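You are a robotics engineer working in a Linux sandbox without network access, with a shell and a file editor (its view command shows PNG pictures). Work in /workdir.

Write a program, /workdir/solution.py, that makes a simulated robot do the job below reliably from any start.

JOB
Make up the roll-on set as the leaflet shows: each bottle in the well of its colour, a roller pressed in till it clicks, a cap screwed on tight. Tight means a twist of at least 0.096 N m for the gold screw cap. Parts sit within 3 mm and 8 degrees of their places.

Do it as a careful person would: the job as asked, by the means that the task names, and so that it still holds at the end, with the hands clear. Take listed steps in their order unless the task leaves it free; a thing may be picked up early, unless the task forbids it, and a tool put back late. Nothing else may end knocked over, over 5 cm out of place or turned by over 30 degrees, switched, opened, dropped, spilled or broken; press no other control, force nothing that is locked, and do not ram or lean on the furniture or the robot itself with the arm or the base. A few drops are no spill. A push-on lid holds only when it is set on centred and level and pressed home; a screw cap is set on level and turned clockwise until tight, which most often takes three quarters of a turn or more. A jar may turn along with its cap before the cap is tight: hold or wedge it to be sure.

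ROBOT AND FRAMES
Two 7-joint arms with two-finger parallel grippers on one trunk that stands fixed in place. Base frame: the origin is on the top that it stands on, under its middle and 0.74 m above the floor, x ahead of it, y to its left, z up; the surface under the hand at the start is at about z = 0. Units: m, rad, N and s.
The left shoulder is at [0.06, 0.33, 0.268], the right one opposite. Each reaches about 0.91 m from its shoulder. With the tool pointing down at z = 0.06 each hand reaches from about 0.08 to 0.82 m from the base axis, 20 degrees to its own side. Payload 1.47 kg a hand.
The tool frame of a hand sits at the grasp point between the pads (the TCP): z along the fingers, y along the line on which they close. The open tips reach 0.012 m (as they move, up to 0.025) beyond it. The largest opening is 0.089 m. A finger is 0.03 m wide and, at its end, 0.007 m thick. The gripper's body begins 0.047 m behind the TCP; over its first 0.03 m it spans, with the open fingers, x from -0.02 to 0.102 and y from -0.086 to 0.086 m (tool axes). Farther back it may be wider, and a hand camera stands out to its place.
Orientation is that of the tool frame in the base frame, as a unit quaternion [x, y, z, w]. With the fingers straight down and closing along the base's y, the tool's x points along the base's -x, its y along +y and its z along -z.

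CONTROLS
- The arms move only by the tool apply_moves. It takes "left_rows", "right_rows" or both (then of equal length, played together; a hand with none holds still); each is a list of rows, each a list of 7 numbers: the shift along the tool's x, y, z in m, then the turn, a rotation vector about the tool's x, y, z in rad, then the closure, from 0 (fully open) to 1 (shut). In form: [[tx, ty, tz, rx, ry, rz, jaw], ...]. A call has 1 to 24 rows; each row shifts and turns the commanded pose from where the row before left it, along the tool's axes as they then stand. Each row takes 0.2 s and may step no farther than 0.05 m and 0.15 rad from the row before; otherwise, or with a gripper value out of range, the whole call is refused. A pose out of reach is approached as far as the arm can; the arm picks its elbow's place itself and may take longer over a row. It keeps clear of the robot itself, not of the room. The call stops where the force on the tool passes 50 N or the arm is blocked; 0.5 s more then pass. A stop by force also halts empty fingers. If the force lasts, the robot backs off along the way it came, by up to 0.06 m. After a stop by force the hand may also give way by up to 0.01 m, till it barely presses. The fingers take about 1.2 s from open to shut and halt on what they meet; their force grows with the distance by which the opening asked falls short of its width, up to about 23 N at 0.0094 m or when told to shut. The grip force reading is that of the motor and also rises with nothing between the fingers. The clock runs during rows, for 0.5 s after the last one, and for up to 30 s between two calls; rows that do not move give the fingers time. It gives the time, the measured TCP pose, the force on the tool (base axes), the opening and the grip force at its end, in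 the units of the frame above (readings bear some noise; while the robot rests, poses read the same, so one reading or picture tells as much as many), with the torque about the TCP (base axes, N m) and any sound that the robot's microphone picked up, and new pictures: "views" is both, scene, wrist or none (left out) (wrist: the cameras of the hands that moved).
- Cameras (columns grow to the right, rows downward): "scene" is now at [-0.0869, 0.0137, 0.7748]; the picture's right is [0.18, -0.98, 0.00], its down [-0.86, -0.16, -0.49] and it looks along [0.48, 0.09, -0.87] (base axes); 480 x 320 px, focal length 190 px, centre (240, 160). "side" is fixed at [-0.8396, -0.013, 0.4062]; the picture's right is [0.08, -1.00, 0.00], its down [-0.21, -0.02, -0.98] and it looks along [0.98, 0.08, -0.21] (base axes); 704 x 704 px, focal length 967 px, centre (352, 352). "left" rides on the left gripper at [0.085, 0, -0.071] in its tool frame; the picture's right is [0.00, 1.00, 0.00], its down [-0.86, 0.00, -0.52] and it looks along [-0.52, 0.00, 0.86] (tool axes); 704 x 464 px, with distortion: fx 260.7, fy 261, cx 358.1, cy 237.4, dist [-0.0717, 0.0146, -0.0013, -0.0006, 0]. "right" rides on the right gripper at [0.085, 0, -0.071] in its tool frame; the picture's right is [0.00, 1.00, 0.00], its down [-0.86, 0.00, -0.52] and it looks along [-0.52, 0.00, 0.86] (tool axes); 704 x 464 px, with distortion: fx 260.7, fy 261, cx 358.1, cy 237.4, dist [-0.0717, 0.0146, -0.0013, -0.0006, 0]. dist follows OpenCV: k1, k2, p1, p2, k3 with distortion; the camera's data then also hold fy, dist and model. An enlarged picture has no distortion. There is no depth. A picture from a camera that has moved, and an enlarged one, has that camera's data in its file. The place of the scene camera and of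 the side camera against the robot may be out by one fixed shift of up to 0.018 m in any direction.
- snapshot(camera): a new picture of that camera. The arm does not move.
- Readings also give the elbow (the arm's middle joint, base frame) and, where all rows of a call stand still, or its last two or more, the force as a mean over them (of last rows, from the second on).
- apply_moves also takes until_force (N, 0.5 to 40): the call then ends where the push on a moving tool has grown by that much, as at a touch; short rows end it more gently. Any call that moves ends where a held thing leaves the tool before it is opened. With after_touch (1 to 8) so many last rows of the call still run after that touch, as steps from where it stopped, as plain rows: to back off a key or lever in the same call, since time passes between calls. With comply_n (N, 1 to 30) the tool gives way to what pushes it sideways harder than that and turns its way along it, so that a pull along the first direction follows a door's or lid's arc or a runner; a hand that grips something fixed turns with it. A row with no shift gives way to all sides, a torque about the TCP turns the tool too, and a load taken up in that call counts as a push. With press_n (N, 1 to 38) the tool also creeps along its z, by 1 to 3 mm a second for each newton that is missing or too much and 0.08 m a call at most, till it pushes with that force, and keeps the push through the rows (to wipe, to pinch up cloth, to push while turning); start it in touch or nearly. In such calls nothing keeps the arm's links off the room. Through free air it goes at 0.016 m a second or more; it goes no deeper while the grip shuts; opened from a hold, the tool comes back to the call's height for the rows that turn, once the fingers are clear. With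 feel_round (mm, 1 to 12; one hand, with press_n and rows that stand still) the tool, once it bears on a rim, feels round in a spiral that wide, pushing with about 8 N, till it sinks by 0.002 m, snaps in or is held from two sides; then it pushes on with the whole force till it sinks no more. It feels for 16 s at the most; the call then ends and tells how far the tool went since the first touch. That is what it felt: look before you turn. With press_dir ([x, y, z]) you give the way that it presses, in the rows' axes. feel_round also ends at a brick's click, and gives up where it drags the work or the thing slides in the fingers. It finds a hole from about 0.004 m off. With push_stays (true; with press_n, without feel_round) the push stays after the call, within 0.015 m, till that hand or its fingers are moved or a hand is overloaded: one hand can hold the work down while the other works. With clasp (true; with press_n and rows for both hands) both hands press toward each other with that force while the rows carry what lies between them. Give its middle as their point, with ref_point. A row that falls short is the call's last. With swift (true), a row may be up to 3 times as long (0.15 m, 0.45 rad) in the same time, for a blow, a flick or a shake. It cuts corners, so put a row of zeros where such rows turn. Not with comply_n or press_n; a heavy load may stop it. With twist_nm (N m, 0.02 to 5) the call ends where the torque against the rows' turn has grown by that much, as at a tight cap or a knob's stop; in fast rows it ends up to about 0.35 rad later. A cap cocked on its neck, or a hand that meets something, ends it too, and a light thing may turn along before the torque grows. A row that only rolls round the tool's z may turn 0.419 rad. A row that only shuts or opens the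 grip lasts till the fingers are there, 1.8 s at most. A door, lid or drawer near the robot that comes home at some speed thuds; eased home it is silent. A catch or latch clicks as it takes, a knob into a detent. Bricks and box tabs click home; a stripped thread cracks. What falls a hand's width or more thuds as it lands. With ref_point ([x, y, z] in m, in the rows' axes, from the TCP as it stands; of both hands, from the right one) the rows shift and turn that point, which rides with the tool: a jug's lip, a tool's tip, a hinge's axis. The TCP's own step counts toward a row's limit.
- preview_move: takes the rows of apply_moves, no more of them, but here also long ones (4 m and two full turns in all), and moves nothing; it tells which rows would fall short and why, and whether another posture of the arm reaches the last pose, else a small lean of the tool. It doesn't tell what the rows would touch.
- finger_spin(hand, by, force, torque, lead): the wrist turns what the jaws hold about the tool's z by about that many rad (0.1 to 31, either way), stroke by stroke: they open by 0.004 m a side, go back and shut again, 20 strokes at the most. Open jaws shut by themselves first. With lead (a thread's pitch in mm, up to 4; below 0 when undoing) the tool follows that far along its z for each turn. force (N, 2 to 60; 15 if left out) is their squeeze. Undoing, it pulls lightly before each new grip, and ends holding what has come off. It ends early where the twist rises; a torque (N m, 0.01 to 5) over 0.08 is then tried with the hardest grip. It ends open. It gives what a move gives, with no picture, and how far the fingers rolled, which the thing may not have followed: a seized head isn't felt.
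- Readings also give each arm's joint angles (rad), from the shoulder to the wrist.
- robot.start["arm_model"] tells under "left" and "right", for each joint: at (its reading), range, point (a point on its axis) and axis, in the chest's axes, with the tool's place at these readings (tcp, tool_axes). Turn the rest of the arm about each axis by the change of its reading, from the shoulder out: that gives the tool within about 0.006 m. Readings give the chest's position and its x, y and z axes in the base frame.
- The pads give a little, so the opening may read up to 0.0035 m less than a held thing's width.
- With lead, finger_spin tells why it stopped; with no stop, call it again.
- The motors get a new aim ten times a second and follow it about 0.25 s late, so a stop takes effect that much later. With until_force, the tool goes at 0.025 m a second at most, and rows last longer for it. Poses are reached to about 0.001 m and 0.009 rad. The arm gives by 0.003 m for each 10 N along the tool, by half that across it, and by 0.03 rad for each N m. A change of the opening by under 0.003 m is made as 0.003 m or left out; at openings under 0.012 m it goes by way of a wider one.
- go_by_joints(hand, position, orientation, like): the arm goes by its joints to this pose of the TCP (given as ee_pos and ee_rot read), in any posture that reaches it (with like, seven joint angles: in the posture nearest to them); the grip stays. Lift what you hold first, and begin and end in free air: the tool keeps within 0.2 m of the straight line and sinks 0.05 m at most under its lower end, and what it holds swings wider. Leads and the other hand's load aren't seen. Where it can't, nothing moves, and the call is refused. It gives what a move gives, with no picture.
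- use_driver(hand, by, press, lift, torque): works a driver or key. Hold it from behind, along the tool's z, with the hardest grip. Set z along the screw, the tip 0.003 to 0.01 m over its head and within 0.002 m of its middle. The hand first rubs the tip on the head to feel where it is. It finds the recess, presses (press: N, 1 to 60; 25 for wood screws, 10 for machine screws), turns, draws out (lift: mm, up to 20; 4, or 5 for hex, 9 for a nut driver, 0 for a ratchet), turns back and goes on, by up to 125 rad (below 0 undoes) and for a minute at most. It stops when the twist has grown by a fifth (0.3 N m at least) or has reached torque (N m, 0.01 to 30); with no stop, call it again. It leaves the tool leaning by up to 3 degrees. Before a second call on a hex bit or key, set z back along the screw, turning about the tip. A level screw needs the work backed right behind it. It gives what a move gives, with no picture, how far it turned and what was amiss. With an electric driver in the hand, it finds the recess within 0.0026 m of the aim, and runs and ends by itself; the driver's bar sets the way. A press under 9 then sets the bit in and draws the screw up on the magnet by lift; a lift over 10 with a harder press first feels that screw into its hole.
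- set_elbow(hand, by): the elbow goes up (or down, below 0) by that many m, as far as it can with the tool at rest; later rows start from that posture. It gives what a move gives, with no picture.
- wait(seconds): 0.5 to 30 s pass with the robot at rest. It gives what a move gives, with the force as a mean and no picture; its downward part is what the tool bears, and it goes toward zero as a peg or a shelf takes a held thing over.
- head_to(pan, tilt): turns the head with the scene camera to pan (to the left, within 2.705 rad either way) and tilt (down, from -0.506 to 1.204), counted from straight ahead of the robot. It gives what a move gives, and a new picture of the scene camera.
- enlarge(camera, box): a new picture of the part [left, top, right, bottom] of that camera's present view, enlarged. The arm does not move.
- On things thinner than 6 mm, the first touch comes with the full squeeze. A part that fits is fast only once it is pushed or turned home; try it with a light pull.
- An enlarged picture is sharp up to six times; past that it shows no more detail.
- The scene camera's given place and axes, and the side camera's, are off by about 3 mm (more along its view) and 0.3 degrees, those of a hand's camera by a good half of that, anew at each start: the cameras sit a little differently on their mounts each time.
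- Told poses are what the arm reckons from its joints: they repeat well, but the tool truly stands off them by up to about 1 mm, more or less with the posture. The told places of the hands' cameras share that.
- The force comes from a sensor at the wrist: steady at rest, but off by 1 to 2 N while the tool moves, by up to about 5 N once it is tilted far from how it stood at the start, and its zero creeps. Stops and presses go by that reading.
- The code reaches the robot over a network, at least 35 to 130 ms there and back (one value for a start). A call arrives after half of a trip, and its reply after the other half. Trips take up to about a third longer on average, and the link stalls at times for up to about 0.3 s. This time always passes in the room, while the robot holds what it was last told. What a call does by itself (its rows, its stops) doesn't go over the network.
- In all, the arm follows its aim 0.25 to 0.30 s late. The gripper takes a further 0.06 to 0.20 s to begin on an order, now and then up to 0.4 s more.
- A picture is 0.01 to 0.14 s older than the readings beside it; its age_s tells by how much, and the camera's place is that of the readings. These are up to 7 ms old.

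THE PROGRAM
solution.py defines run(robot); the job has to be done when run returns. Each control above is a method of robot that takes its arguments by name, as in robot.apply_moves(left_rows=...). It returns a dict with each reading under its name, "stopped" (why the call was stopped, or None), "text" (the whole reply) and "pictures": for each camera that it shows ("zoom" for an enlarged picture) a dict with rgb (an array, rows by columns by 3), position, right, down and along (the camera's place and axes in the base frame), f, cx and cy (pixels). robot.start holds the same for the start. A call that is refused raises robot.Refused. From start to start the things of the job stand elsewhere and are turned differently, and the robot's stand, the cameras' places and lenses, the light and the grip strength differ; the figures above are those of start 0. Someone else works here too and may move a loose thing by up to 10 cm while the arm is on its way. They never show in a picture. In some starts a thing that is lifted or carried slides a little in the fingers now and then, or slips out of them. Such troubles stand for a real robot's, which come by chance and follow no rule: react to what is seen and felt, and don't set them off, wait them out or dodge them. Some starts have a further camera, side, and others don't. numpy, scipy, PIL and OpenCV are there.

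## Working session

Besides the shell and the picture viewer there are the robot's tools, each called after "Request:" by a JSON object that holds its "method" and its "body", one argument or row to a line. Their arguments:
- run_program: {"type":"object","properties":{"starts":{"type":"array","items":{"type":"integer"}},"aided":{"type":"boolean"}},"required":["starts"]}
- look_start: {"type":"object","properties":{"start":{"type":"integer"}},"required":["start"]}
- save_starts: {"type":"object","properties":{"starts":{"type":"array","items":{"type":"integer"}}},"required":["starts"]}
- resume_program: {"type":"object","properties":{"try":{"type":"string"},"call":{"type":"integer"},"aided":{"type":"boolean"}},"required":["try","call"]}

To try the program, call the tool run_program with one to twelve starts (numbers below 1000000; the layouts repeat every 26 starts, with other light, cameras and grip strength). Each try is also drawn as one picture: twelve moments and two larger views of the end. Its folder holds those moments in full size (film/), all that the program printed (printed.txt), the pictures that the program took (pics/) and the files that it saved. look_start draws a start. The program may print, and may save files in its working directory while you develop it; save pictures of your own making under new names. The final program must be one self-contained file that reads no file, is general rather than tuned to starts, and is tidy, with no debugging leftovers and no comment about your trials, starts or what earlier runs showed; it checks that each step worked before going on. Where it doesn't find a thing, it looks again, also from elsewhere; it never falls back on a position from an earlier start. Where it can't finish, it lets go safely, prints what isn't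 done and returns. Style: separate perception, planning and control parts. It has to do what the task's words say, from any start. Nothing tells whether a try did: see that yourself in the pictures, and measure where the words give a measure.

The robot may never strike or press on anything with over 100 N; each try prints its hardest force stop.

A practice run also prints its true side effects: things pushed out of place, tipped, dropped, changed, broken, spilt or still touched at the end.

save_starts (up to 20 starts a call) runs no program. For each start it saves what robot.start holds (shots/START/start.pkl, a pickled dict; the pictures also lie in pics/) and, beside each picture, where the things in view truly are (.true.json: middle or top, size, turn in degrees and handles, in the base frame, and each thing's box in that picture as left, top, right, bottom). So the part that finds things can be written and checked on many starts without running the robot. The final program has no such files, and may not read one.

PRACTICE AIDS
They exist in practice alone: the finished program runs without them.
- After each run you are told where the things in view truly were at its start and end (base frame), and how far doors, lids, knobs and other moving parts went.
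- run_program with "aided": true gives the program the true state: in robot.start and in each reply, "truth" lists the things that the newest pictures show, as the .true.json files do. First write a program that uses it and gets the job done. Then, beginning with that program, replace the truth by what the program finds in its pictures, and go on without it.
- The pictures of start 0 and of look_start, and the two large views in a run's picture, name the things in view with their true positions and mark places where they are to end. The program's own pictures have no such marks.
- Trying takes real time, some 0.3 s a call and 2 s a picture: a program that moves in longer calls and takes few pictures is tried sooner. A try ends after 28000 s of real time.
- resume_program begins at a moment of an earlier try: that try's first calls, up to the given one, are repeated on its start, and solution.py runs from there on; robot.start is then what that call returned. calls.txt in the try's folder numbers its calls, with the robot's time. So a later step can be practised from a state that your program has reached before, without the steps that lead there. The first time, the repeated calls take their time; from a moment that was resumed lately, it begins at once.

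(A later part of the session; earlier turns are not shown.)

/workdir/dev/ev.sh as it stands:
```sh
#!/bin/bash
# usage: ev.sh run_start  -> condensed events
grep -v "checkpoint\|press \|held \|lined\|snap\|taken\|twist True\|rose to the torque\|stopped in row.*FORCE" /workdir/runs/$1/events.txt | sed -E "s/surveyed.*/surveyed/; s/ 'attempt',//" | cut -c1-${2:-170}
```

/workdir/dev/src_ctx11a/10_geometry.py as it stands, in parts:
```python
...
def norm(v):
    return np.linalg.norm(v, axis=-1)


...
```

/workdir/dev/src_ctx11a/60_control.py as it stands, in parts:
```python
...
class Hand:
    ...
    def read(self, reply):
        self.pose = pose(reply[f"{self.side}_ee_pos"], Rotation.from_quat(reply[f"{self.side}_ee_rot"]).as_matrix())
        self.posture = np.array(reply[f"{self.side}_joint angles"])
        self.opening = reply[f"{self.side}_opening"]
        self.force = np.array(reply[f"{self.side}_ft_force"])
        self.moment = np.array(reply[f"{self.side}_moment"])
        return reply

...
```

```bash
cd /workdir; python - <<'E'
from PIL import Image
names=['698_zoom','699_zoom','714_zoom','728_left','729_zoom','730_zoom']
W=Image.new('RGB',(1500,660))
for i,n in enumerate(names):
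    im=Image.open(f'runs/054_start175/pics/{n}.png').convert('RGB').resize((500,330)); W.paste(im,((i%3)*500,(i//3)*330))
W.save('dev/m1.png')
E
awk '$1>=684 && $1<=722' runs/054_start175/trace.txt | sed -E "s/\[[-0-9., ]{40,}\] (\[[^]]*\] [0-9.]+)/\1/" | cut -c1-230; grep -n "^#7[01][0-9]\|^#69" runs/054_start175/events.txt | cut -c1-200
```

```text
684 1069.1 apply_moves left {'left_rows': [0.0, 0.0, 0.0, 0.0, 0.0, 0.0, 1, 0.57]} -> [0.5313, 0.1839, 0.3203] [0.0, -0.1, -0.3] 0.0387 
685 1071.8 go_by_joints left {'position': [0.35, 0.285, 0.11], 'like': [0.299, -0.425, -0.159, 2.818, -0.095, 0.747, -2.138]} -> [0.3498, 0.2855, 0.1102] [0.1, 0.1, 0.1] 0.0387 
687 1073.0 apply_moves left {'left_rows': [-0.001, 0.0005, 0.03, 0.0001, 0.0003, 0.0005, 2, 0.57]} -> [0.3495, 0.286, 0.0801] [0.2, 0.1, 0.1] 0.0387 
688 1075.6 apply_moves left {'left_rows': [-0.0, -0.0, 0.05, 0.0, 0.0, 0.0, 2, 0.57], 'until_force': 4} -> [0.3498, 0.2869, 0.0297] [0.1, 0.2, -0.1] 0.0387 
689 1077.0 apply_moves left {'left_rows': [0.0, 0.0, 0.0, 0.0, 0.0, 0.0, 1, 1.0]} -> [0.3496, 0.2869, 0.031] [-0.3, 0.1, 0.2] 0.028 
690 1079.0 apply_moves left {'left_rows': [0.0, -0.0, -0.08, 0.0, 0.0, 0.0, 7, 1.0]} -> [0.3498, 0.2869, 0.1103] [-0.1, 0.1, -0.6] 0.028 
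691 1080.4 apply_moves right {'right_rows': [0.0, 0.0, 0.0, 0.0, 0.0, 0.0, 1, 0.59]} -> [0.3056, -0.0436, 0.3195] [0.1, -0.4, 0.1] 0.0355 
692 1082.5 go_by_joints left {'position': [0.338, 0.278, 0.101], 'like': [0.337, -0.316, -0.255, 2.736, 0.089, 0.867, -1.467]} -> [0.3382, 0.2786, 0.1013] [0.4, 0.1, -0.4] 0.028 
693 1084.0 go_by_joints left {'position': [0.332, 0.263, 0.098], 'like': [0.359, -0.203, -0.329, 2.654, 0.285, 0.99, -0.797]} -> [0.3313, 0.2622, 0.0973] [0.0, 0.0, -0.7] 0.028 
694 1085.6 go_by_joints left {'position': [0.336, 0.242, 0.101], 'like': [0.382, -0.091, -0.402, 2.571, 0.482, 1.112, -0.128]} -> [0.3355, 0.2428, 0.1014] [0.1, 0.5, -0.8] 0.028 
695 1087.2 go_by_joints left {'position': [0.352, 0.222, 0.109], 'like': [0.404, 0.021, -0.476, 2.488, 0.679, 1.235, 0.542]} -> [0.3526, 0.2217, 0.1093] [0.2, 0.2, -0.9] 0.028 
696 1089.9 go_by_joints right {'position': [0.29, 0.163, 0.167], 'like': [1.239, 0.133, 0.053, 2.489, 0.625, -0.306, 1.138]} -> [0.2897, 0.1627, 0.1668] [0.1, -0.5, 0.6] 0.0355 
698 1091.1 apply_moves right {'right_rows': [0.0254, -0.0006, 0.0305, -0.0069, -0.003, -0.0032, 2, 0.59]} -> [0.3232, 0.1695, 0.1466] [0.0, 0.1, 0.6] 0.0355 
700 1092.2 apply_moves right {'right_rows': [-0.0002, 0.0001, -0.0, 0.0007, 0.0016, 0.0, 1, 0.59]} -> [0.323, 0.1693, 0.1465] [0.0, -0.3, 0.6] 0.0355 
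701 1093.8 apply_moves right {'right_rows': [0.0, 0.0, 0.025, 0.0, 0.0, 0.0, 2, 0.59], 'until_force': 4} -> [0.3313, 0.1847, 0.1283] [0.1, -0.4, 0.4] 0.0355 
702 1095.2 apply_moves right {'right_rows': [0.0, 0.0, 0.0, 0.0, 0.0, 0.0, 1, 1.0]} -> [0.3312, 0.1844, 0.1282] [0.0, -0.8, 0.6] 0.0253 
703 1096.8 apply_moves left {'left_rows': [0.0, 0.0, 0.0, 0.0, 0.0, 0.0, 1, 0.59]} -> [0.3525, 0.2215, 0.1093] [-0.1, 0.4, -0.2] 0.036 
704 1098.0 apply_moves left {'left_rows': [-0.0, 0.0, -0.055, 0.0, 0.0, 0.0, 3, 0.59]} -> [0.372, 0.2555, 0.149] [0.2, 0.1, -0.2] 0.036 
705 1101.5 go_by_joints left {'position': [0.355, 0.278, 0.33], 'like': [-0.331, -0.664, 0.354, 2.287, 0.216, 1.49, 2.902]} -> [0.3548, 0.2775, 0.3296] [0.2, 0.2, -0.4] 0.036 
706 1102.9 go_by_joints left {'position': [0.355, 0.382, 0.33], 'like': [-0.68, -0.664, 0.354, 2.287, 0.216, 1.49, 2.902]} -> [0.3552, 0.3822, 0.3304] [0.0, 0.0, -0.1] 0.036 
707 1104.3 go_by_joints right {'position': [0.359, 0.215, 0.122], 'like': [1.013, 0.391, 0.081, 2.133, 0.247, 0.022, 1.408]} -> [0.3593, 0.2148, 0.1214] [0.4, -0.7, 0.4] 0.0253 
708 1105.8 go_by_joints right {'position': [0.39, 0.221, 0.128], 'like': [1.007, 0.456, 0.016, 1.882, 0.188, 0.408, 1.492]} -> [0.3902, 0.2209, 0.1276] [0.0, -0.5, 0.5] 0.0253 
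709 1107.0 go_by_joints right {'position': [0.419, 0.204, 0.146], 'like': [1.002, 0.522, -0.05, 1.631, 0.128, 0.793, 1.575]} -> [0.4194, 0.2038, 0.1455] [0.2, 0.0, -0.5] 0.0253 
710 1108.3 go_by_joints right {'position': [0.444, 0.166, 0.177], 'like': [0.996, 0.587, -0.115, 1.381, 0.069, 1.178, 1.658]} -> [0.4429, 0.1678, 0.1774] [-1.4, 1.5, 1.0] 0.0253 
713 1110.0 apply_moves right {'right_rows': [0.0026, 0.0003, 0.0261, -0.0032, 0.0078, 0.0076, 2, 1.0]} -> [0.4439, 0.1662, 0.1529] [-3.1, 2.9, 3.8] 0.0253 
714 1111.4 apply_moves right {'right_rows': [0.0007, -0.0002, 0.0156, 0.0034, 0.0029, 0.0013, 1, 1.0], 'until_force': 2} -> [0.4436, 0.1667, 0.1426] [-1.3, 1.2, 1.4] 0.0253 stopped in row 1 (right hand): the force on the tool chan
715 1114.8 apply_moves right {'right_rows': [0.0, 0.0, 0.0, 0.0, 0.0, 0.0, 14, 1.0], 'press_n': 4, 'comply_n': 1} -> [0.4428, 0.1676, 0.1421] [-0.9, 0.1, 2.9] 0.0253 
716 1115.8 apply_moves right {'right_rows': [-0.0, -0.0, -0.012, 0.0, 0.0, 0.0, 1, 1.0]} -> [0.4425, 0.167, 0.1521] [0.0, -0.4, -0.6] 0.0253 
717 1116.7 apply_moves right {'right_rows': [0.0044, -0.0006, 0.0008, -0.0003, 0.0045, -0.005, 1, 1.0]} -> [0.446, 0.1654, 0.1524] [-1.5, 1.1, 1.2] 0.0253 
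718 1117.8 apply_moves right {'right_rows': [0.0007, 0.0007, 0.0151, 0.0037, -0.0015, 0.0058, 1, 1.0], 'until_force': 2} -> [0.4456, 0.1648, 0.1515] [-1.1, 1.2, 1.3] 0.0253 stopped in row 1 (right hand): the force on the tool chan
719 1121.2 apply_moves right {'right_rows': [0.0, 0.0, 0.0, 0.0, 0.0, 0.0, 14, 1.0], 'press_n': 4, 'comply_n': 1} -> [0.4441, 0.1668, 0.1431] [-1.1, 1.4, 2.2] 0.0253 
720 1124.6 apply_moves right {'right_rows': [0.0, 0.0, 0.0, 0.0, 0.0, 0.0, 14, 1.0], 'press_n': 4, 'comply_n': 1} -> [0.4432, 0.1676, 0.1423] [-0.5, 0.7, 2.9] 0.0253 
721 1125.6 apply_moves right {'right_rows': [0.0, 0.0, -0.012, 0.0, 0.0, 0.0, 1, 1.0]} -> [0.4431, 0.1668, 0.1521] [0.2, -0.4, -0.8] 0.0253 
722 1126.4 apply_moves right {'right_rows': [-0.0006, -0.0003, 0.0008, 0.0055, -0.0023, -0.0006, 1, 1.0]} -> [0.4432, 0.168, 0.1522] [0.0, 0.1, -0.7] 0.0253 
9:#69 t61 r145    press 6 [-0.5  0.3 -1. ] [ 1.1 -1.8  2.4] False
188:#697 t1090 r1624   held gold cap 1 fit [ 1.   0.  -0.2] -0.4 true (array([0.6, 0.3, 0.5]), 45, 45)
189:#699 t1091 r1628   held gold cap 2 fit [ 0.6 -0.  -0.1] -0.4 true (array([0.6, 0.3, 0.5]), 45, 45)
190:#711 t1108 r1658   held gold cap 1 fit [0. 0. 0.] 0.0 true (array([-1.3, -0.1, -0.3]), 14, 0)
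191:#712 t1108 r1660   lined right well-true [ 0.4 -0.1] dz 1.6
192:#714 t1111 r1666   apply_moves: stopped in row 1 (right hand): FORCE 
193:#715 t1115 r1673    press 4 [-2.4 -0.1 19.8] [-0.9  0.1  2.9] False
194:#718 t1118 r1680   apply_moves: stopped in row 1 (right hand): FORCE 
195:#719 t1121 r1687    press 4 [-0.9 -0.4 20.8] [-1.1  1.4  2.2] False
```

View /workdir/dev/m1.png

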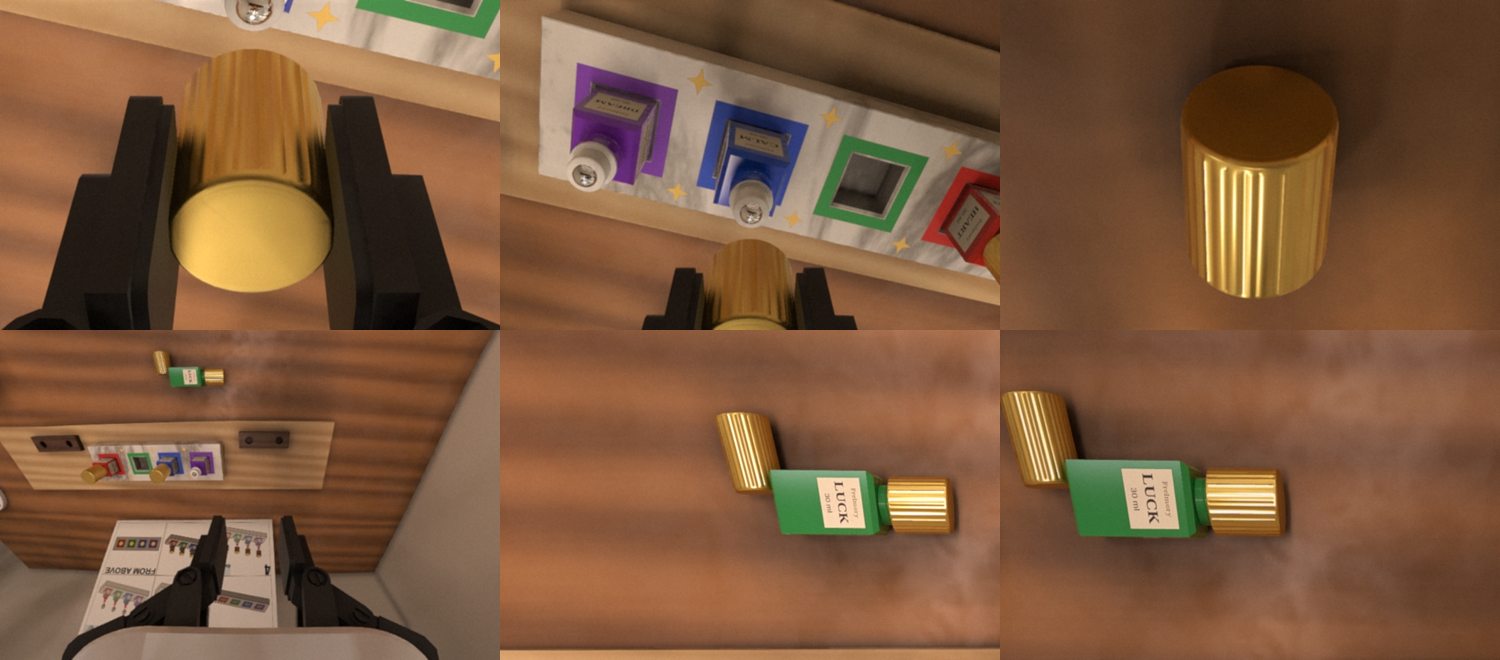

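```bash
cd /workdir; awk '$1>=491 && $1<=545' runs/054_start175/trace.txt | sed -E "s/\[[-0-9., ]{40,}\] (\[[^]]*\] [0-9.]+)/\1/" | cut -c1-250; grep -n "^#5[0-4][0-9]\|^#49" runs/054_start175/events.txt | cut -c1-200; ls runs/054_start175/pics | grep png | awk -F_ '$1>=530 && $1<=640' | tr '\n' ' '; sed -n 1,5p runs/054_start175/calls.txt
```

```text
491 739.1 apply_moves right {'right_rows': [-0.0002, 0.0001, -0.06, 0.0, 0.0, 0.0, 3, 0.58]} -> [0.3067, 0.0308, 0.1769] [-0.1, -0.4, 0.2] 0.0376 
492 740.6 apply_moves left {'left_rows': [0.0, 0.0, 0.0, 0.0, 0.0, 0.0, 1, 0.57]} -> [0.3554, 0.3823, 0.33] [0.0, 0.1, 0.3] 0.0392 
493 742.7 go_by_joints left {'position': [0.635, 0.282, 0.119], 'like': [0.142, 0.467, -0.068, 1.738, 0.038, 0.938, 2.902]} -> [0.6344, 0.2818, 0.1192] [0.0, -0.4, 0.3] 0.0392 
495 743.9 apply_moves left {'left_rows': [-0.0002, 0.0004, 0.03, -0.0, 0.0003, -0.0023, 2, 0.57]} -> [0.6353, 0.2821, 0.0894] [0.0, 0.4, 0.0] 0.0392 
496 746.6 apply_moves left {'left_rows': [0.0, 0.0, 0.05, 0.0, 0.0, 0.0, 3, 0.57], 'until_force': 4} -> [0.6347, 0.2827, 0.0393] [0.0, -0.1, -0.1] 0.0392 
497 748.0 apply_moves left {'left_rows': [0.0, 0.0, 0.0, 0.0, 0.0, 0.0, 1, 1.0]} -> [0.6347, 0.2827, 0.0393] [-0.3, 0.0, 0.1] 0.0253 
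498 750.0 apply_moves left {'left_rows': [0.0, -0.0, -0.08, 0.0, 0.0, 0.0, 7, 1.0]} -> [0.6348, 0.2822, 0.1191] [0.1, -0.1, 0.0] 0.0253 
499 750.8 apply_moves right {'right_rows': [0.0, 0.0, 0.0, 0.0, 0.0, 0.0, 1, 0.59]} -> [0.3068, 0.0308, 0.1766] [-0.1, -0.3, 0.3] 0.0376 
500 753.1 go_by_joints left {'position': [0.546, 0.283, 0.113], 'like': [0.13, 0.301, -0.099, 1.987, 0.205, 1.003, 2.306]} -> [0.5457, 0.2837, 0.1133] [0.0, -0.1, -0.1] 0.0253 
501 754.6 go_by_joints left {'position': [0.455, 0.272, 0.11], 'like': [0.091, 0.133, -0.099, 2.234, 0.354, 1.071, 1.718]} -> [0.4541, 0.273, 0.1093] [0.2, 0.3, -0.1] 0.0253 
502 756.1 go_by_joints left {'position': [0.366, 0.251, 0.109], 'like': [0.053, -0.034, -0.099, 2.481, 0.502, 1.139, 1.13]} -> [0.365, 0.2514, 0.1091] [0.1, -0.1, -0.2] 0.0253 
503 757.6 go_by_joints left {'position': [0.282, 0.222, 0.109], 'like': [0.014, -0.201, -0.099, 2.729, 0.651, 1.207, 0.542]} -> [0.2821, 0.2216, 0.1096] [-0.1, 0.0, 0.2] 0.0253 
504 759.7 go_by_joints right {'position': [0.263, 0.138, 0.167], 'like': [1.041, 0.044, -0.005, 2.307, -2.197, -0.01, 0.618]} -> [0.2627, 0.1377, 0.1672] [0.1, -0.6, 0.3] 0.0376 
506 761.7 apply_moves right {'right_rows': [0.0255, -0.0031, 0.0299, -0.0389, -0.0058, -0.003, 2, 0.59]} -> [0.2505, 0.1669, 0.1444] [-0.1, -0.2, 0.4] 0.0376 
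508 762.9 apply_moves right {'right_rows': [0.0001, 0.0001, -0.0001, -0.0014, -0.0026, 0.0, 1, 0.59]} -> [0.2506, 0.167, 0.1444] [0.0, -0.2, 0.3] 0.0376 
509 764.5 apply_moves right {'right_rows': [-0.0, -0.0, 0.025, 0.0, 0.0, 0.0, 2, 0.59], 'until_force': 4} -> [0.2604, 0.1831, 0.1266] [-0.2, -0.4, 0.4] 0.0376 
510 765.7 apply_moves right {'right_rows': [0.0, 0.0, 0.0, 0.0, 0.0, 0.0, 1, 1.0]} -> [0.2603, 0.1831, 0.1268] [-0.2, -0.5, 0.6] 0.0253 
511 766.9 apply_moves left {'left_rows': [0.0, 0.0, 0.0, 0.0, 0.0, 0.0, 1, 0.59]} -> [0.2825, 0.2215, 0.1094] [0.3, 0.0, 0.1] 0.036 
512 768.1 apply_moves left {'left_rows': [-0.0, 0.0, -0.055, 0.0, 0.0, 0.0, 3, 0.59]} -> [0.3013, 0.2554, 0.1482] [0.1, -0.3, -0.1] 0.036 
513 771.7 go_by_joints left {'position': [0.355, 0.278, 0.33], 'like': [-0.331, -0.664, 0.354, 2.287, 0.216, 1.49, 2.902]} -> [0.355, 0.278, 0.3303] [0.2, -0.1, 0.3] 0.036 
514 773.5 go_by_joints right {'position': [0.31, 0.198, 0.161], 'like': [0.991, 0.22, 0.122, 2.158, -2.027, 0.266, 1.001]} -> [0.3105, 0.1976, 0.1605] [0.0, -0.3, 0.3] 0.0253 
515 774.9 go_by_joints right {'position': [0.362, 0.187, 0.185], 'like': [0.971, 0.208, 0.112, 2.131, -1.66, 0.396, 1.135]} -> [0.3632, 0.1867, 0.1853] [-0.3, -0.5, 0.4] 0.0253 
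516 776.1 go_by_joints right {'position': [0.296, 0.189, 0.168], 'like': [1.026, 0.212, 0.278, 2.154, -1.373, 0.677, 1.148]} -> [0.2961, 0.1881, 0.1671] [0.2, -0.4, 0.1] 0.0253 
517 777.2 go_by_joints right {'position': [0.215, 0.153, 0.142], 'like': [1.081, 0.216, 0.444, 2.178, -1.087, 0.957, 1.161]} -> [0.2155, 0.1533, 0.1422] [0.2, -0.3, 0.3] 0.0253 
518 778.3 go_by_joints right {'position': [0.307, 0.171, 0.166], 'like': [1.017, 0.206, 0.274, 2.142, -1.212, 0.734, 1.208]} -> [0.3077, 0.1707, 0.1655] [0.4, -0.1, 0.2] 0.0253 
519 779.4 go_by_joints right {'position': [0.398, 0.162, 0.195], 'like': [0.952, 0.197, 0.104, 2.107, -1.336, 0.511, 1.254]} -> [0.3988, 0.1616, 0.1949] [0.5, -0.5, 0.5] 0.0253 
520 780.7 go_by_joints right {'position': [0.417, 0.128, 0.194], 'like': [0.934, 0.186, 0.095, 2.082, -1.005, 0.628, 1.375]} -> [0.4175, 0.1275, 0.1939] [0.2, -0.3, 0.3] 0.0253 
521 781.9 go_by_joints right {'position': [0.415, 0.097, 0.185], 'like': [0.915, 0.175, 0.087, 2.058, -0.675, 0.745, 1.496]} -> [0.4153, 0.0963, 0.1858] [0.0, -0.5, 0.0] 0.0253 
522 783.1 go_by_joints right {'position': [0.391, 0.077, 0.177], 'like': [0.897, 0.164, 0.079, 2.033, -0.344, 0.863, 1.617]} -> [0.3916, 0.0773, 0.1766] [0.2, -0.5, 0.1] 0.0253 
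523 784.2 go_by_joints right {'position': [0.353, 0.075, 0.176], 'like': [0.878, 0.153, 0.07, 2.009, -0.013, 0.98, 1.738]} -> [0.3533, 0.0746, 0.1768] [-0.2, -0.3, 0.2] 0.0253 
526 786.0 apply_moves right {'right_rows': [-0.0, -0.0003, 0.0255, 0.0, 0.0, -0.0, 2, 1.0]} -> [0.3534, 0.0756, 0.1504] [0.0, -0.3, 0.1] 0.0253 
527 787.2 apply_moves right {'right_rows': [-0.0, 0.0, 0.014, 0.0, 0.0, 0.0, 1, 1.0], 'until_force': 2} -> [0.353, 0.0749, 0.1366] [0.2, -0.5, 0.4] 0.0253 
528 790.6 apply_moves right {'right_rows': [0.0, 0.0, 0.0, 0.0, 0.0, 0.0, 14, 1.0], 'press_n': 4, 'comply_n': 1} -> [0.3535, 0.0751, 0.1132] [0.5, -0.6, -0.2] 0.0253 
530 793.5 apply_moves left {'left_rows': [0.0, 0.0, 0.0, 0.0, 0.0, 0.0, 1, 0.46]} -> [0.355, 0.2779, 0.3302] [0.2, -0.5, 0.0] 0.048 
532 796.3 apply_moves right {'right_rows': [0.0, 0.0, -0.06, 0.0, 0.0, 0.0, 3, 1.0]} -> [0.3533, 0.0755, 0.1739] [0.3, -0.4, -1.0] 0.0253 
533 798.5 go_by_joints left {'position': [0.253, 0.56, 0.33], 'like': [-1.378, -0.664, 0.354, 2.287, 0.216, 1.49, 2.902]} -> [0.2523, 0.5597, 0.3296] [-0.3, 0.3, 0.4] 0.048 
534 799.6 go_by_joints right {'position': [0.334, 0.157, 0.153], 'like': [0.986, 0.367, 0.081, 1.785, -0.03, 0.989, 1.861]} -> [0.3337, 0.1573, 0.1527] [-0.1, 0.0, -0.8] 0.0253 
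535 800.6 go_by_joints right {'position': [0.298, 0.232, 0.12], 'like': [1.126, 0.578, 0.056, 1.559, -0.036, 1.006, 1.978]} -> [0.2986, 0.2321, 0.1201] [0.6, -0.5, -0.8] 0.0253 
536 801.6 apply_moves right {'right_rows': [0.0, 0.0, 0.045, 0.0, 0.0, 0.0, 2, 1.0]} -> [0.299, 0.236, 0.09] [-2.0, -3.7, 19.5] 0.0253 
537 802.8 apply_moves right {'right_rows': [0.0017, 0.0037, 0.0536, -0.0085, 0.0057, 0.0058, 24, 1.0], 'until_force': 3} -> [0.2989, 0.2348, 0.0898] [0.0, -0.5, 0.5] 0.0253 stopped in row 3 (right hand): the force on the tool changed by as much as wa
538 803.6 apply_moves right {'right_rows': [-0.0, -0.0, -0.0008, 0.0, 0.0, 0.0, 1, 1.0]} -> [0.2978, 0.234, 0.0905] [0.2, -0.5, -0.7] 0.0253 
539 804.8 apply_moves right {'right_rows': [0.0, 0.0, 0.0, 0.0, 0.0, 0.0, 1, 0.56]} -> [0.2979, 0.2341, 0.0906] [0.2, -0.5, 0.1] 0.0392 
540 806.2 apply_moves right {'right_rows': [-0.0, -0.0, -0.08, 0.0, 0.0, 0.0, 4, 0.56]} -> [0.2984, 0.2336, 0.1709] [0.3, -0.5, -0.1] 0.0392 
541 808.5 go_by_joints left {'position': [0.485, 0.272, 0.32], 'like': [-0.359, -0.192, 0.449, 1.961, 0.085, 1.355, 2.422]} -> [0.4849, 0.2709, 0.3202] [-0.2, 0.1, 0.1] 0.048 
543 813.0 go_by_joints right {'position': [0.217, 0.002, 0.32], 'like': [1.151, -0.378, -0.017, 2.151, -0.006, 1.369, -1.222]} -> [0.2172, 0.0019, 0.3198] [0.0, -0.3, 0.2] 0.0392 
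545 815.2 go_by_joints left {'position': [0.486, 0.273, 0.32], 'like': [-0.333, -0.188, 0.423, 1.959, 0.078, 1.355, 2.422]} -> [0.4855, 0.2729, 0.3202] [-0.3, -0.2, -0.2] 0.048 
147:#491 t739 r1048 checkpoint 491 call 491
148:#491 t739 r1048 STEP screw_cap green
149:#491 t739 r1048  pick gold cap left pass [0.653 0.276 0.022] tilt 90 flat 1 cost 1.4 open 38 pitch 90 lean 0 back 0.08 
150:#497 t748 r1058   taken 0.0253
151:#505 t760 r1078   held gold cap 1 fit [0.6 0.1 0.9] 2.4 true (array([-0.5,  0.4,  0.8]), 48, 45)
152:#507 t762 r1081   held gold cap 2 fit [0.  0.1 0.7] 2.5 true (array([-0.5,  0.4,  0.8]), 48, 45)
153:#524 t784 r1117   held gold cap 1 fit [0. 0. 0.] 0.0 true (array([-1.9, -0. , -6.5]), 1, 0)
154:#525 t784 r1119   lined right well-true [ 1.1 -0.5] dz 1.5
155:#528 t791 r1126    press 4 [ 0.6  0.  -8.6] [ 0.5 -0.6 -0.2] False
156:#528 t791 r1126 SETBACK there is nothing under the gold cap ['attempt', 'screw_cap', 'set_in', 'feel_in', 'feel_in']
157:#532 t796 r1136  lay down gold cap
158:#537 t803 r1146   apply_moves: stopped in row 3 (right hand): FORCE 
544_zoom.png 555_zoom.png 557_zoom.png 575_zoom.png 576_zoom.png 593_left.png 595_right.png 598_left.png 599_zoom.png 600_zoom.png 602_right.png 603_zoom.png 604_zoom.png 605_zoom.png 606_zoom.png 608_left.png 609_zoom.png 610_zoom.png 611_zoom.png 612_zoom.png 614_right.png 615_zoom.png 616_zoom.png 617_zoom.png 618_zoom.png 619_zoom.png 622_zoom.png 633_left.png 635_right.png 638_left.png 639_zoom.png 640_zoom.png 1 1.5 s go_by_joints
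2 1.6 s snapshot
3 8.1 s go_by_joints
4 8.2 s snapshot
5 8.3 s enlarge
```

```bash
cd /workdir; grep -l "nothing under" runs/*/events.txt; grep "nothing under" runs/*/events.txt | cut -c1-160;  dev/ev.sh 053_start175 200 | tail -40
```

```text
runs/053_start147/events.txt
runs/054_start175/events.txt
runs/053_start147/events.txt:#926 t1057 r1733 SETBACK there is nothing under the gold cap ['attempt', 'screw_cap', 'set_in', 'feel_in', 'feel_in']
runs/054_start175/events.txt:#528 t791 r1126 SETBACK there is nothing under the gold cap ['attempt', 'screw_cap', 'set_in', 'feel_in', 'feel_in']
#1809 t1917 r3077   NOT AS THOUGHT flipped
#1809 t1917 r3080  pick gold cap left fit [0.318 0.257 0.043] tilt 12 flat 0 cost 3.6 open 38 pitch 0 lean 12 back 0.08 
#1830 t1949 r3118 surveyed
#1915 t1994 r3219 surveyed
#1915 t1994 r3219   NOT AS THOUGHT flipped
#1915 t1994 r3220  pick gold cap left fit [0.319 0.258 0.041] tilt 14 flat 0 cost 3.2 open 38 pitch 0 lean 14 back 0.08 
#1936 t2022 r3253 surveyed
#1936 t2022 r3253   NOT AS THOUGHT flipped
#1936 t2022 r3253  pick gold cap right shift [0.148 0.081 0.008] tilt 94 flat 0 cost 6.0 open 38 pitch 75 lean 19 back 0.08 
#1943 t2035 r3264  lay down gold cap
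#1964 t2068 r3305 surveyed
#1964 t2068 r3306  pick gold cap right pass [0.288 0.244 0.013] tilt 90 flat 1 cost 1.3 open 38 pitch 90 lean 0 back 0.08 
#1968 t2072 r3311   NOT AS THOUGHT flipped
#1968 t2072 r3311  pick gold cap left pass [0.341 0.323 0.013] tilt 90 flat 1 cost 1.4 open 38 pitch 90 lean 0 back 0.08 
#2061 t2245 r3710 SETBACK the gold cap did not go into its place ['attempt', 'screw_cap', 'set_in', 'feel_in', 'feel_in']
#2065 t2251 r3721  lay down gold cap
#2095 t2287 r3779 surveyed
#2095 t2287 r3779 STEP screw_cap blue
#2095 t2287 r3779  pick gold cap left pass [0.347 0.3   0.013] tilt 90 flat 1 cost 1.3 open 38 pitch 90 lean 0 back 0.08 
#2172 t2414 r4089 SETBACK the gold cap did not go into its place ['attempt', 'screw_cap', 'set_in', 'feel_in', 'feel_in']
#2176 t2420 r4099  lay down gold cap
#2205 t2456 r4169 surveyed
#2205 t2456 r4169 STEP screw_cap purple
#2205 t2456 r4170  pick gold cap right pass [0.363 0.277 0.013] tilt 90 flat 1 cost 1.6 open 38 pitch 90 lean 0 back 0.08 
#2281 t2582 r4412 SETBACK the gold cap did not go into its place ['attempt', 'screw_cap', 'set_in', 'feel_in', 'feel_in']
#2285 t2588 r4421  lay down gold cap
#2310 t2618 r4486 surveyed
#2310 t2618 r4486 STEP screw_cap purple
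#2310 t2618 r4486  pick gold cap left pass [0.354 0.293 0.013] tilt 90 flat 1 cost 1.6 open 38 pitch 90 lean 0 back 0.08 
#2388 t2756 r4794 SETBACK the gold cap did not go into its place ['attempt', 'screw_cap', 'set_in', 'feel_in', 'feel_in']
#2392 t2761 r4802  lay down gold cap
#2420 t2796 r4864 surveyed
#2420 t2796 r4864 STEP screw_cap red
#2420 t2796 r4865  pick gold cap right pass [0.289 0.244 0.013] tilt 90 flat 1 cost 1.3 open 38 pitch 90 lean 0 back 0.08 
#2424 t2808 r4873   NOT AS THOUGHT flipped
#2424 t2808 r4873  pick gold cap right pass [0.366 0.283 0.013] tilt 90 flat 1 cost 1.6 open 38 pitch 90 lean 0 back 0.08 
#2498 t2915 r5107 SETBACK the gold cap did not go into its place ['attempt', 'screw_cap', 'set_in', 'feel_in', 'feel_in']
#2502 t2921 r5118  lay down gold cap
#2529 t2948 r5172 surveyed
#2531 t2962 r5183 END
```

```bash
cd /workdir; cat > dev/t46.py <<'E'
import re,glob,numpy as np
rows=[]
for f in sorted(glob.glob('runs/0[3-5]*/events.txt')):
    L=open(f).read().split('\n')
    for i,l in enumerate(L):
        m=re.search(r'held (\w+ \w+) (\d) fit \[(.*?)\] (\S+) true \(array\(\[(.*?)\]\), (\d+), (\d+)',l)
        if m:
            fit=np.array(m[3].split(),float); tr=np.array(m[5].replace(',',' ').split(),float)
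            lined='lined' in L[i+1]
            if np.linalg.norm(tr)>3 and np.linalg.norm(tr)<30 or not fit.any(): print(f[5:-11],l.split()[0],m[1],'LINE' if lined else 'pass'+m[2],fit,tr,m[6],m[7])
            rows.append(lined)
print(len(rows),sum(rows))
E
python dev/t46.py; python - <<'E'
from PIL import Image
names=['555_zoom','557_zoom','575_zoom','576_zoom']
W=Image.new('RGB',(1400,924))
for i,n in enumerate(names):
    im=Image.open(f'/workdir/runs/054_start175/pics/{n}.png').convert('RGB').resize((700,462)); W.paste(im,((i%2)*700,(i//2)*462))
W.save('/workdir/dev/m1.png')
E
```

```text
034_start4 #1719 gold cap LINE [ 0.  0. -0.] [-0.2  0.1 -0. ] 0 0
037_start28 #188 pale roller pass1 [0. 0. 0.] [ 0.5  0.9 -0.5] 45 45
037_start28 #190 pale roller pass2 [0. 0. 0.] [ 0.5  0.9 -0.5] 45 45
037_start29 #148 purple bottle LINE [0.2 0.  2.4] [-1.   0.1  3.2] 2 0
037_start29 #171 pale roller pass2 [0. 0. 0.] [-1.2 -0.5 -0.7] 44 45
037_start29 #206 pale roller pass2 [0. 0. 0.] [-0.1  0.   0.7] 45 45
037_start30 #152 pale roller pass1 [0. 0. 0.] [ 0.1 -0.8  0.7] 90 90
037_start30 #154 pale roller pass2 [0. 0. 0.] [ 0.1 -0.8  0.7] 90 90
037_start30 #188 pale roller pass1 [0. 0. 0.] [ 0.3 -0.4  0. ] 45 45
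037_start30 #190 pale roller pass2 [0. 0. 0.] [ 0.3 -0.4  0. ] 45 45
037_start30 #258 pale roller pass1 [0. 0. 0.] [0.6 1.  0.9] 45 45
037_start30 #260 pale roller pass2 [0. 0. 0.] [0.6 1.  0.9] 45 45
037_start31 #431 gold cap LINE [-0.  -0.1 -0.4] [ 2.1 -0.1 -3.2] 0 0
037_start32 #238 pale roller pass2 [0. 0. 0.] [ 0.6 -0.9  0.1] 45 45
037_start33 #84 green bottle pass1 [ 0.3 -0.7  2.9] [0.1 0.2 3.2] 56 52
037_start33 #86 green bottle pass2 [ 0.2 -0.8  2.8] [0.1 0.2 3.2] 56 52
037_start33 #117 blue bottle pass1 [0. 0. 0.] [ 1.2  0.9 21.8] 58 45
037_start33 #119 blue bottle pass2 [0. 0. 0.] [ 1.2  0.9 21.8] 58 45
037_start33 #341 pale roller pass2 [0. 0. 0.] [ 1.7 -0.4 -0.7] 45 45
037_start33 #373 pale roller pass1 [0. 0. 0.] [-1.8 -0.9  1.1] 45 45
037_start33 #375 pale roller pass2 [0. 0. 0.] [-1.8 -0.9  1.1] 45 45
037_start33 #597 gold cap LINE [ 0.6 -0.2  4.1] [ 2.3 -0.2  2.5] 0 0
037_start34 #194 blue bottle pass1 [ 1.9 -0.6  3.8] [-0.   0.4  4.3] 52 45
037_start34 #196 blue bottle pass2 [-0.2  0.2  3.6] [-0.   0.4  4.3] 52 45
038_start35 #89 green bottle pass1 [ 1.3  1.2 -0.4] [ 2.5  1.7 -0.6] 52 53
038_start35 #91 green bottle pass2 [ 2.   1.6 -0.6] [ 2.5  1.7 -0.6] 52 53
038_start35 #226 pale roller pass2 [0. 0. 0.] [-0.7  0.5  0.4] 45 45
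038_start35 #257 pale roller pass1 [0. 0. 0.] [-0.9  0.8  0.8] 45 45
038_start35 #259 pale roller pass2 [0. 0. 0.] [-0.9  0.8  0.8] 45 45
038_start36 #251 pale roller pass1 [0. 0. 0.] [-0.3  0.1 -0.5] 45 45
038_start36 #253 pale roller pass2 [0. 0. 0.] [0.4 0.1 0.2] 45 45
038_start37 #286 pale roller pass1 [0. 0. 0.] [-1.2  0.3  0.3] 44 45
038_start37 #288 pale roller pass2 [0. 0. 0.] [-1.2  0.3  0.3] 44 45
038_start38 #143 purple bottle pass1 [-3.  -0.9  0. ] [-3.8 -1.   0.2] 45 45
038_start38 #145 purple bottle pass2 [-2.5 -1.   0.1] [-3.1 -1.   0.9] 45 45
038_start38 #485 gold cap LINE [-0.   0.3 -2. ] [ 1.  -0.2 -3.2] 1 0
038_start38 #512 gold cap pass1 [-1.9 -1.9 -1.4] [-4.6 -1.1 -1.7] 45 45
038_start38 #514 gold cap pass2 [-2.2 -1.8 -1.2] [-4.6 -1.1 -1.7] 45 45
038_start38 #574 gold cap pass1 [-2.   1.7  0.9] [-4.1  0.   0.2] 46 45
038_start38 #576 gold cap pass2 [-2.4  1.4  0.6] [-3.5 -0.5 -0.4] 46 45
038_start39 #147 purple bottle LINE [0.1 0.4 2.7] [-0.4  0.3  3.1] 0 0
038_start39 #202 pale roller pass1 [0. 0. 0.] [ 1.2 -1.  -0.2] 46 45
038_start39 #204 pale roller pass2 [0. 0. 0.] [ 1.2 -1.  -0.2] 46 45
038_start39 #493 gold cap LINE [ 0.1  0.1 -3.4] [ 1.1 -0.  -4.2] 0 0
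038_start40 #189 pale roller pass1 [0. 0. 0.] [ 0.3 -0.2  0.4] 45 45
038_start40 #191 pale roller pass2 [0. 0. 0.] [ 0.3 -0.2  0.4] 45 45
038_start42 #333 pale roller pass1 [0. 0. 0.] [-0.1 -0.5  1. ] 45 45
038_start42 #335 pale roller pass2 [0. 0. 0.] [0.3 0.4 0.6] 45 45
038_start43 #149 blue bottle LINE [0.2 0.3 3.7] [-0.   0.5  5. ] 1 0
038_start43 #258 pale roller pass1 [0. 0. 0.] [ 1.4 -0.2  0.2] 43 45
038_start43 #260 pale roller pass2 [0. 0. 0.] [ 1.4 -0.2  0.2] 43 45
038_start43 #544 gold cap LINE [0.4 0.2 4.4] [1.2 0.1 4.9] 1 0
038_start44 #222 pale roller pass1 [0. 0. 0.] [-0.  -0.3 -0.2] 44 45
038_start44 #224 pale roller pass2 [0. 0. 0.] [-0.  -0.3 -0.2] 44 45
038_start45 #243 pale roller pass1 [0. 0. 0.] [ 1.5  0.5 -0.3] 46 45
038_start45 #245 pale roller pass2 [0. 0. 0.] [ 1.5  0.5 -0.3] 46 45
038_start45 #423 gold cap LINE [-0.6 -0.3 -0.3] [-2.8  0.5  1.7] 1 0
039_start26 #398 pale roller pass2 [0. 0. 0.] [ 0.4 -0.1  0.4] 44 45
039_start47 #109 blue bottle LINE [ 0.2 -0.3  3.5] [ 0.2 -0.1  3.1] 0 0
039_start47 #1421 pale roller pass1 [-3.6 -0.8  4.3] [-1.9 -0.6  5.6] 43 45
039_start47 #1423 pale roller pass2 [-3.  -0.7  4.3] [-2.6 -0.6  4.9] 43 45
039_start48 #216 pale roller pass1 [0. 0. 0.] [-0.2 -0.1 -0.3] 65 65
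039_start48 #218 pale roller pass2 [0. 0. 0.] [-0.2 -0.1 -0.3] 65 65
039_start49 #207 pale roller pass2 [0. 0. 0.] [-0.1 -1.2 -0.6] 44 45
039_start62 #193 pale roller pass1 [0. 0. 0.] [-0.1  0.  -0.4] 44 45
039_start62 #195 pale roller pass2 [0. 0. 0.] [-0.1  0.  -0.4] 44 45
039_start62 #460 gold cap LINE [ 0.4 -0.1 -1.7] [ 2.   0.3 -3.3] 2 0
039_start63 #100 blue bottle pass1 [1.3 1.7 1.6] [2.5 0.6 1.7] 47 45
039_start63 #102 blue bottle pass2 [2.4 1.4 1.8] [2.5 0.6 1.7] 47 45
039_start63 #110 blue bottle LINE [-0.  -0.1  3. ] [0.2 0.  4.5] 1 0
039_start63 #171 purple bottle LINE [-0.2  0.2  1.1] [-3.7  0.9  3.2] 2 0
039_start63 #560 gold cap LINE [0.2 0.2 3.8] [-0.5  0.5  3.6] 0 0
039_start67 #318 pale roller LINE [-0.  0. -0.] [-1.1  0.2  1.5] 1 0
039_start68 #215 pale roller pass2 [0. 0. 0.] [ 1.8 -0.2 -0.4] 65 65
039_start68 #223 pale roller LINE [0.4 0.1 2.8] [ 1.1 -0.6  3.8] 0 0
039_start72 #110 red bottle pass1 [-3.  -0.5  1.4] [-3.7 -1.   0.9] 45 45
039_start72 #112 red bottle pass2 [-3.3 -0.6  1.3] [-3.7 -1.   0.9] 45 45
039_start72 #411 pale roller pass1 [-3.4 -1.8  0.2] [-3.4 -2.1 -0. ] 44 45
039_start72 #413 pale roller pass2 [-4.5 -2.2  0.4] [-3.8 -2.9  0.3] 44 45
039_start72 #454 gold cap LINE [-0.1 -0.  -0.5] [ 1.2 -1.  -2.9] 0 0
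039_start72 #574 gold cap pass1 [-1.9 -0.6  0.6] [-3.8 -1.5  0.7] 52 52
039_start72 #576 gold cap pass2 [-2.4 -0.8  0.7] [-3.3 -2.   0. ] 52 52
039_start73 #129 purple bottle pass1 [-0.3 -0.7  2.7] [ 1.2 -1.3  2.8] 50 45
039_start73 #131 purple bottle pass2 [ 0.3 -0.9  2.8] [ 1.2 -1.3  2.8] 50 45
044_start73 #522 gold cap LINE [-0.1  0.   3.4] [ 0.6 -0.1  3.6] 0 0
047_start75 #265 pale roller pass2 [0. 0. 0.] [-0.2  0.3  0.3] 45 45
047_start76 #234 pale roller pass1 [0. 0. 0.] [ 0.7 -0.7  0.5] 45 45
047_start76 #236 pale roller pass2 [0. 0. 0.] [-0.1 -0.7 -0.2] 45 45
047_start77 #200 pale roller pass2 [0. 0. 0.] [ 1.2  0.4 -1.2] 45 45
047_start78 #231 pale roller pass2 [0. 0. 0.] [ 0.2  0.4 -0.1] 45 45
047_start78 #304 pale roller pass2 [0. 0. 0.] [ 1.4  0.6 -0. ] 46 45
047_start78 #387 gold cap LINE [-0.8  0.2 -7.5] [-1.2  0.2 -7.1] 0 0
047_start81 #209 pale roller pass1 [0. 0. 0.] [-1.  -0.2  1.2] 44 45
047_start81 #211 pale roller pass2 [0. 0. 0.] [-1.  -0.2  1.2] 44 45
047_start81 #281 pale roller pass1 [0. 0. 0.] [1.4 0.6 0.6] 45 45
047_start81 #283 pale roller pass2 [0. 0. 0.] [ 0.7  0.6 -0.2] 45 45
047_start81 #367 pale roller pass1 [0. 0. 0.] [1.1 0.4 0.3] 45 45
047_start81 #369 pale roller pass2 [0. 0. 0.] [1.1 0.4 0.3] 45 45
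047_start89 #724 gold cap LINE [-0.5 -0.  -3.8] [-0.5  0.4 -3.1] 0 0
047_start91 #66 red bottle pass1 [-1.7  0.   3.8] [-1.5  0.6  2.9] 45 45
047_start91 #68 red bottle pass2 [-2.3 -0.1  3.7] [-1.5  0.6  2.9] 45 45
047_start91 #200 pale roller pass1 [0. 0. 0.] [0.2 0.3 0.7] 45 45
047_start91 #202 pale roller pass2 [0. 0. 0.] [0.2 0.3 0.7] 45 45
047_start93 #422 pale roller LINE [-0.   0.1  3.8] [1.3 0.1 3.8] 1 0
047_start94 #209 pale roller pass1 [0. 0. 0.] [-1.2 -0.2 -0.3] 45 45
047_start94 #211 pale roller pass2 [0. 0. 0.] [-1.2 -0.2 -0.3] 45 45
047_start99 #167 blue bottle LINE [0.2 0.1 3.4] [0.4 0.  3.9] 0 0
047_start99 #187 purple bottle pass1 [3.5 1.  4.1] [ 3.6 -0.2  4.9] 52 45
047_start99 #189 purple bottle pass2 [4.  0.8 4.3] [ 3.6 -0.2  4.9] 53 45
051_start106 #274 pale roller pass2 [0. 0. 0.] [ 0.9 -0.3 -1.6] 46 45
051_start106 #379 pale roller pass2 [0. 0. 0.] [ 0.6 -0.1 -0.6] 65 65
051_start106 #452 pale roller pass2 [0. 0. 0.] [ 0.9 -0.2  1. ] 47 45
051_start106 #465 pale roller LINE [0.2 0.3 4.3] [1.  0.6 3.2] 1 0
051_start108 #330 pale roller pass1 [0. 0. 0.] [-0.   1.8 -0.5] 45 45
051_start108 #332 pale roller pass2 [0. 0. 0.] [-0.   1.8 -0.5] 45 45
051_start110 #263 pale roller pass1 [0. 0. 0.] [ 0.5 -0.7 -0.6] 45 45
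051_start110 #265 pale roller pass2 [0. 0. 0.] [ 0.2  0.2 -0.2] 45 45
051_start111 #303 pale roller pass2 [0. 0. 0.] [-0.5  0.9 -1.2] 45 45
051_start111 #378 pale roller pass2 [0. 0. 0.] [ 0.2  0.9 -0.5] 45 45
051_start113 #391 pale roller pass1 [0. 0. 0.] [ 0.2 -0.4  0.7] 45 45
051_start113 #393 pale roller pass2 [0. 0. 0.] [ 0.2 -0.4  0.7] 45 45
051_start113 #504 pale roller pass1 [0. 0. 0.] [-0.1  1.3 -0.7] 43 45
051_start113 #506 pale roller pass2 [0. 0. 0.] [-0.1  1.3 -0.7] 43 45
051_start125 #173 blue bottle LINE [0.1 0.2 3.7] [-1.2  0.7  4.3] 0 0
051_start125 #202 purple bottle pass1 [ 0.9 -0.7  1.5] [ 3.8 -1.1  2.2] 49 45
051_start125 #204 purple bottle pass2 [ 2.7 -1.2  1.8] [ 3.8 -1.1  2.2] 49 45
051_start75 #201 pale roller pass2 [0. 0. 0.] [ 0.7 -0.4 -0.1] 44 45
051_start75 #279 pale roller pass1 [0. 0. 0.] [-1.3  1.3 -0.6] 45 45
051_start75 #281 pale roller pass2 [0. 0. 0.] [-1.3  1.3 -0.6] 45 45
051_start89 #194 purple bottle pass1 [-0.1 -0.4  1.9] [-0.3 -0.   4.3] 35 45
051_start89 #196 purple bottle pass2 [ 0.9 -0.1  2.7] [-0.3 -0.   4.3] 35 45
051_start89 #335 pale roller pass1 [0. 0. 0.] [ 0.1 -0.   0.4] 64 65
051_start89 #337 pale roller pass2 [0. 0. 0.] [ 0.1 -0.   0.4] 64 65
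051_start89 #386 gold cap LINE [ 0.2  0.1 -4. ] [ 1.3  0.3 -3.4] 1 0
053_start134 #231 blue bottle LINE [-0.1  0.   3.3] [-1.2 -0.2  4.8] 1 0
053_start134 #513 pale roller pass1 [0. 0. 0.] [ 0.2  0.5 -0.3] 110 110
053_start134 #515 pale roller pass2 [0. 0. 0.] [ 0.2  0.5 -0.3] 110 110
053_start134 #630 pale roller pass1 [0. 0. 0.] [ 0.5 -0.2  0.3] 44 45
053_start134 #632 pale roller pass2 [0. 0. 0.] [ 0.5 -0.2  0.3] 44 45
053_start136 #378 pale roller pass1 [0. 0. 0.] [-0.7  0.8 -0.7] 46 45
053_start136 #380 pale roller pass2 [0. 0. 0.] [-0.7  0.8 -0.7] 46 45
053_start137 #449 pale roller pass1 [0. 0. 0.] [-1.  -0.5 -0.7] 48 45
053_start137 #451 pale roller pass2 [0. 0. 0.] [-1.  -0.5 -0.7] 48 45
053_start137 #463 pale roller LINE [-0.4  0.4 -4.3] [-2.6  1.4 -1.7] 3 0
053_start140 #107 green bottle pass1 [0.6 0.8 1. ] [ 1.9 -0.7  2.3] 47 45
053_start140 #109 green bottle pass2 [0.9 0.7 0.9] [ 1.9 -0.7  2.3] 47 45
053_start140 #125 green bottle LINE [ 0.4 -0.3  3.1] [-0.3  0.3  4.3] 3 0
053_start140 #269 pale roller pass1 [0. 0. 0.] [-0.  -0.1 -0.4] 45 45
053_start140 #271 pale roller pass2 [0. 0. 0.] [-0.  -0.1 -0.4] 45 45
053_start140 #827 gold cap LINE [ 0.5  0.  -1.6] [ 0.9  0.1 -3.2] 1 0
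053_start147 #268 pale roller pass2 [0. 0. 0.] [-0.8  1.3  0.4] 45 45
053_start149 #203 purple bottle pass1 [0.5 0.1 4.8] [0.9 0.1 5.1] 53 45
053_start149 #205 purple bottle pass2 [-0.3  0.3  4.9] [0.2 0.6 5.7] 53 45
053_start149 #282 pale roller pass2 [0. 0. 0.] [ 2.  -0.1 -0.2] 45 45
053_start175 #84 green bottle LINE [0.1 0.2 3.7] [-0.3  0.1  4.1] 0 0
053_start175 #126 blue bottle pass1 [0.1 0.4 2.3] [ 2.8 -0.1  2.9] 47 45
053_start175 #128 blue bottle pass2 [0.9 0.  2.5] [ 2.8 -0.1  2.9] 47 45
053_start175 #183 purple bottle LINE [0.4 0.1 5.1] [ 2.  -0.1  4.8] 4 0
053_start175 #2122 gold cap LINE [0. 0. 0.] [-2.  -0.4  0.2] 15 0
053_start175 #2232 gold cap LINE [0. 0. 0.] [-0.1  0.7 -2. ] 16 0
054_start134 #259 pale roller pass1 [0. 0. 0.] [ 0.2 -1.  -0.4] 90 90
054_start134 #261 pale roller pass2 [0. 0. 0.] [ 0.2 -1.  -0.4] 90 90
054_start134 #304 pale roller pass1 [0. 0. 0.] [ 0.5 -0.1  0.8] 45 45
054_start134 #306 pale roller pass2 [0. 0. 0.] [0.8 0.7 0.5] 45 45
054_start134 #432 pale roller pass1 [0. 0. 0.] [-0.2  0.7  0.1] 45 45
054_start134 #434 pale roller pass2 [0. 0. 0.] [-0.2  0.7  0.1] 45 45
054_start147 #93 green bottle pass1 [ 3.  -0.9  3.9] [ 2.6 -0.5  3.4] 58 52
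054_start147 #95 green bottle pass2 [ 1.1 -1.4  4.3] [ 2.6 -0.5  3.4] 58 52
054_start147 #107 green bottle LINE [-0.2 -0.2  1.4] [-2.5 -0.5  2.6] 2 0
054_start147 #314 pale roller pass2 [0. 0. 0.] [-0.2  0.2  0.5] 45 45
054_start147 #404 pale roller LINE [-0.3 -0.2  1.5] [-2.5 -0.3  5.1] 4 0
054_start162 #333 pale roller pass1 [0. 0. 0.] [-0.8  0.2 -0.8] 45 45
054_start162 #335 pale roller pass2 [0. 0. 0.] [-0.8  0.2 -0.8] 45 45
054_start163 #303 pale roller LINE [0.2 0.1 2.6] [-1.4  0.7  4.3] 1 0
054_start163 #364 pale roller pass2 [0. 0. 0.] [-0.6  0.8  0.2] 45 45
054_start175 #524 gold cap LINE [0. 0. 0.] [-1.9 -0.  -6.5] 1 0
054_start175 #624 gold cap pass1 [ 1.  -2.   0.4] [1.  0.3 4.1] 91 90
054_start175 #626 gold cap pass2 [ 1.  -2.2  1.4] [1.  0.3 4.1] 91 90
054_start175 #711 gold cap LINE [0. 0. 0.] [-1.3 -0.1 -0.3] 14 0
054_start186 #213 pale roller pass1 [0. 0. 0.] [-1.  -0.1  0.7] 90 90
054_start186 #215 pale roller pass2 [0. 0. 0.] [-1.  -0.1  0.7] 90 90
054_start186 #258 pale roller pass1 [0. 0. 0.] [ 0.6 -0.1  0.7] 45 45
054_start186 #260 pale roller pass2 [0. 0. 0.] [-0.1 -0.1 -0. ] 45 45
054_start186 #412 pale roller pass1 [0. 0. 0.] [-0.8  0.2 -0.1] 44 45
054_start186 #414 pale roller pass2 [0. 0. 0.] [-0.4  1.  -0.5] 44 45
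054_start186 #673 gold cap pass1 [0.3 0.4 2.4] [-0.5 -0.5  3.1] 54 45
054_start186 #675 gold cap pass2 [-0.1  0.4  2.2] [-0.5 -0.5  3.1] 54 45
2315 875
```

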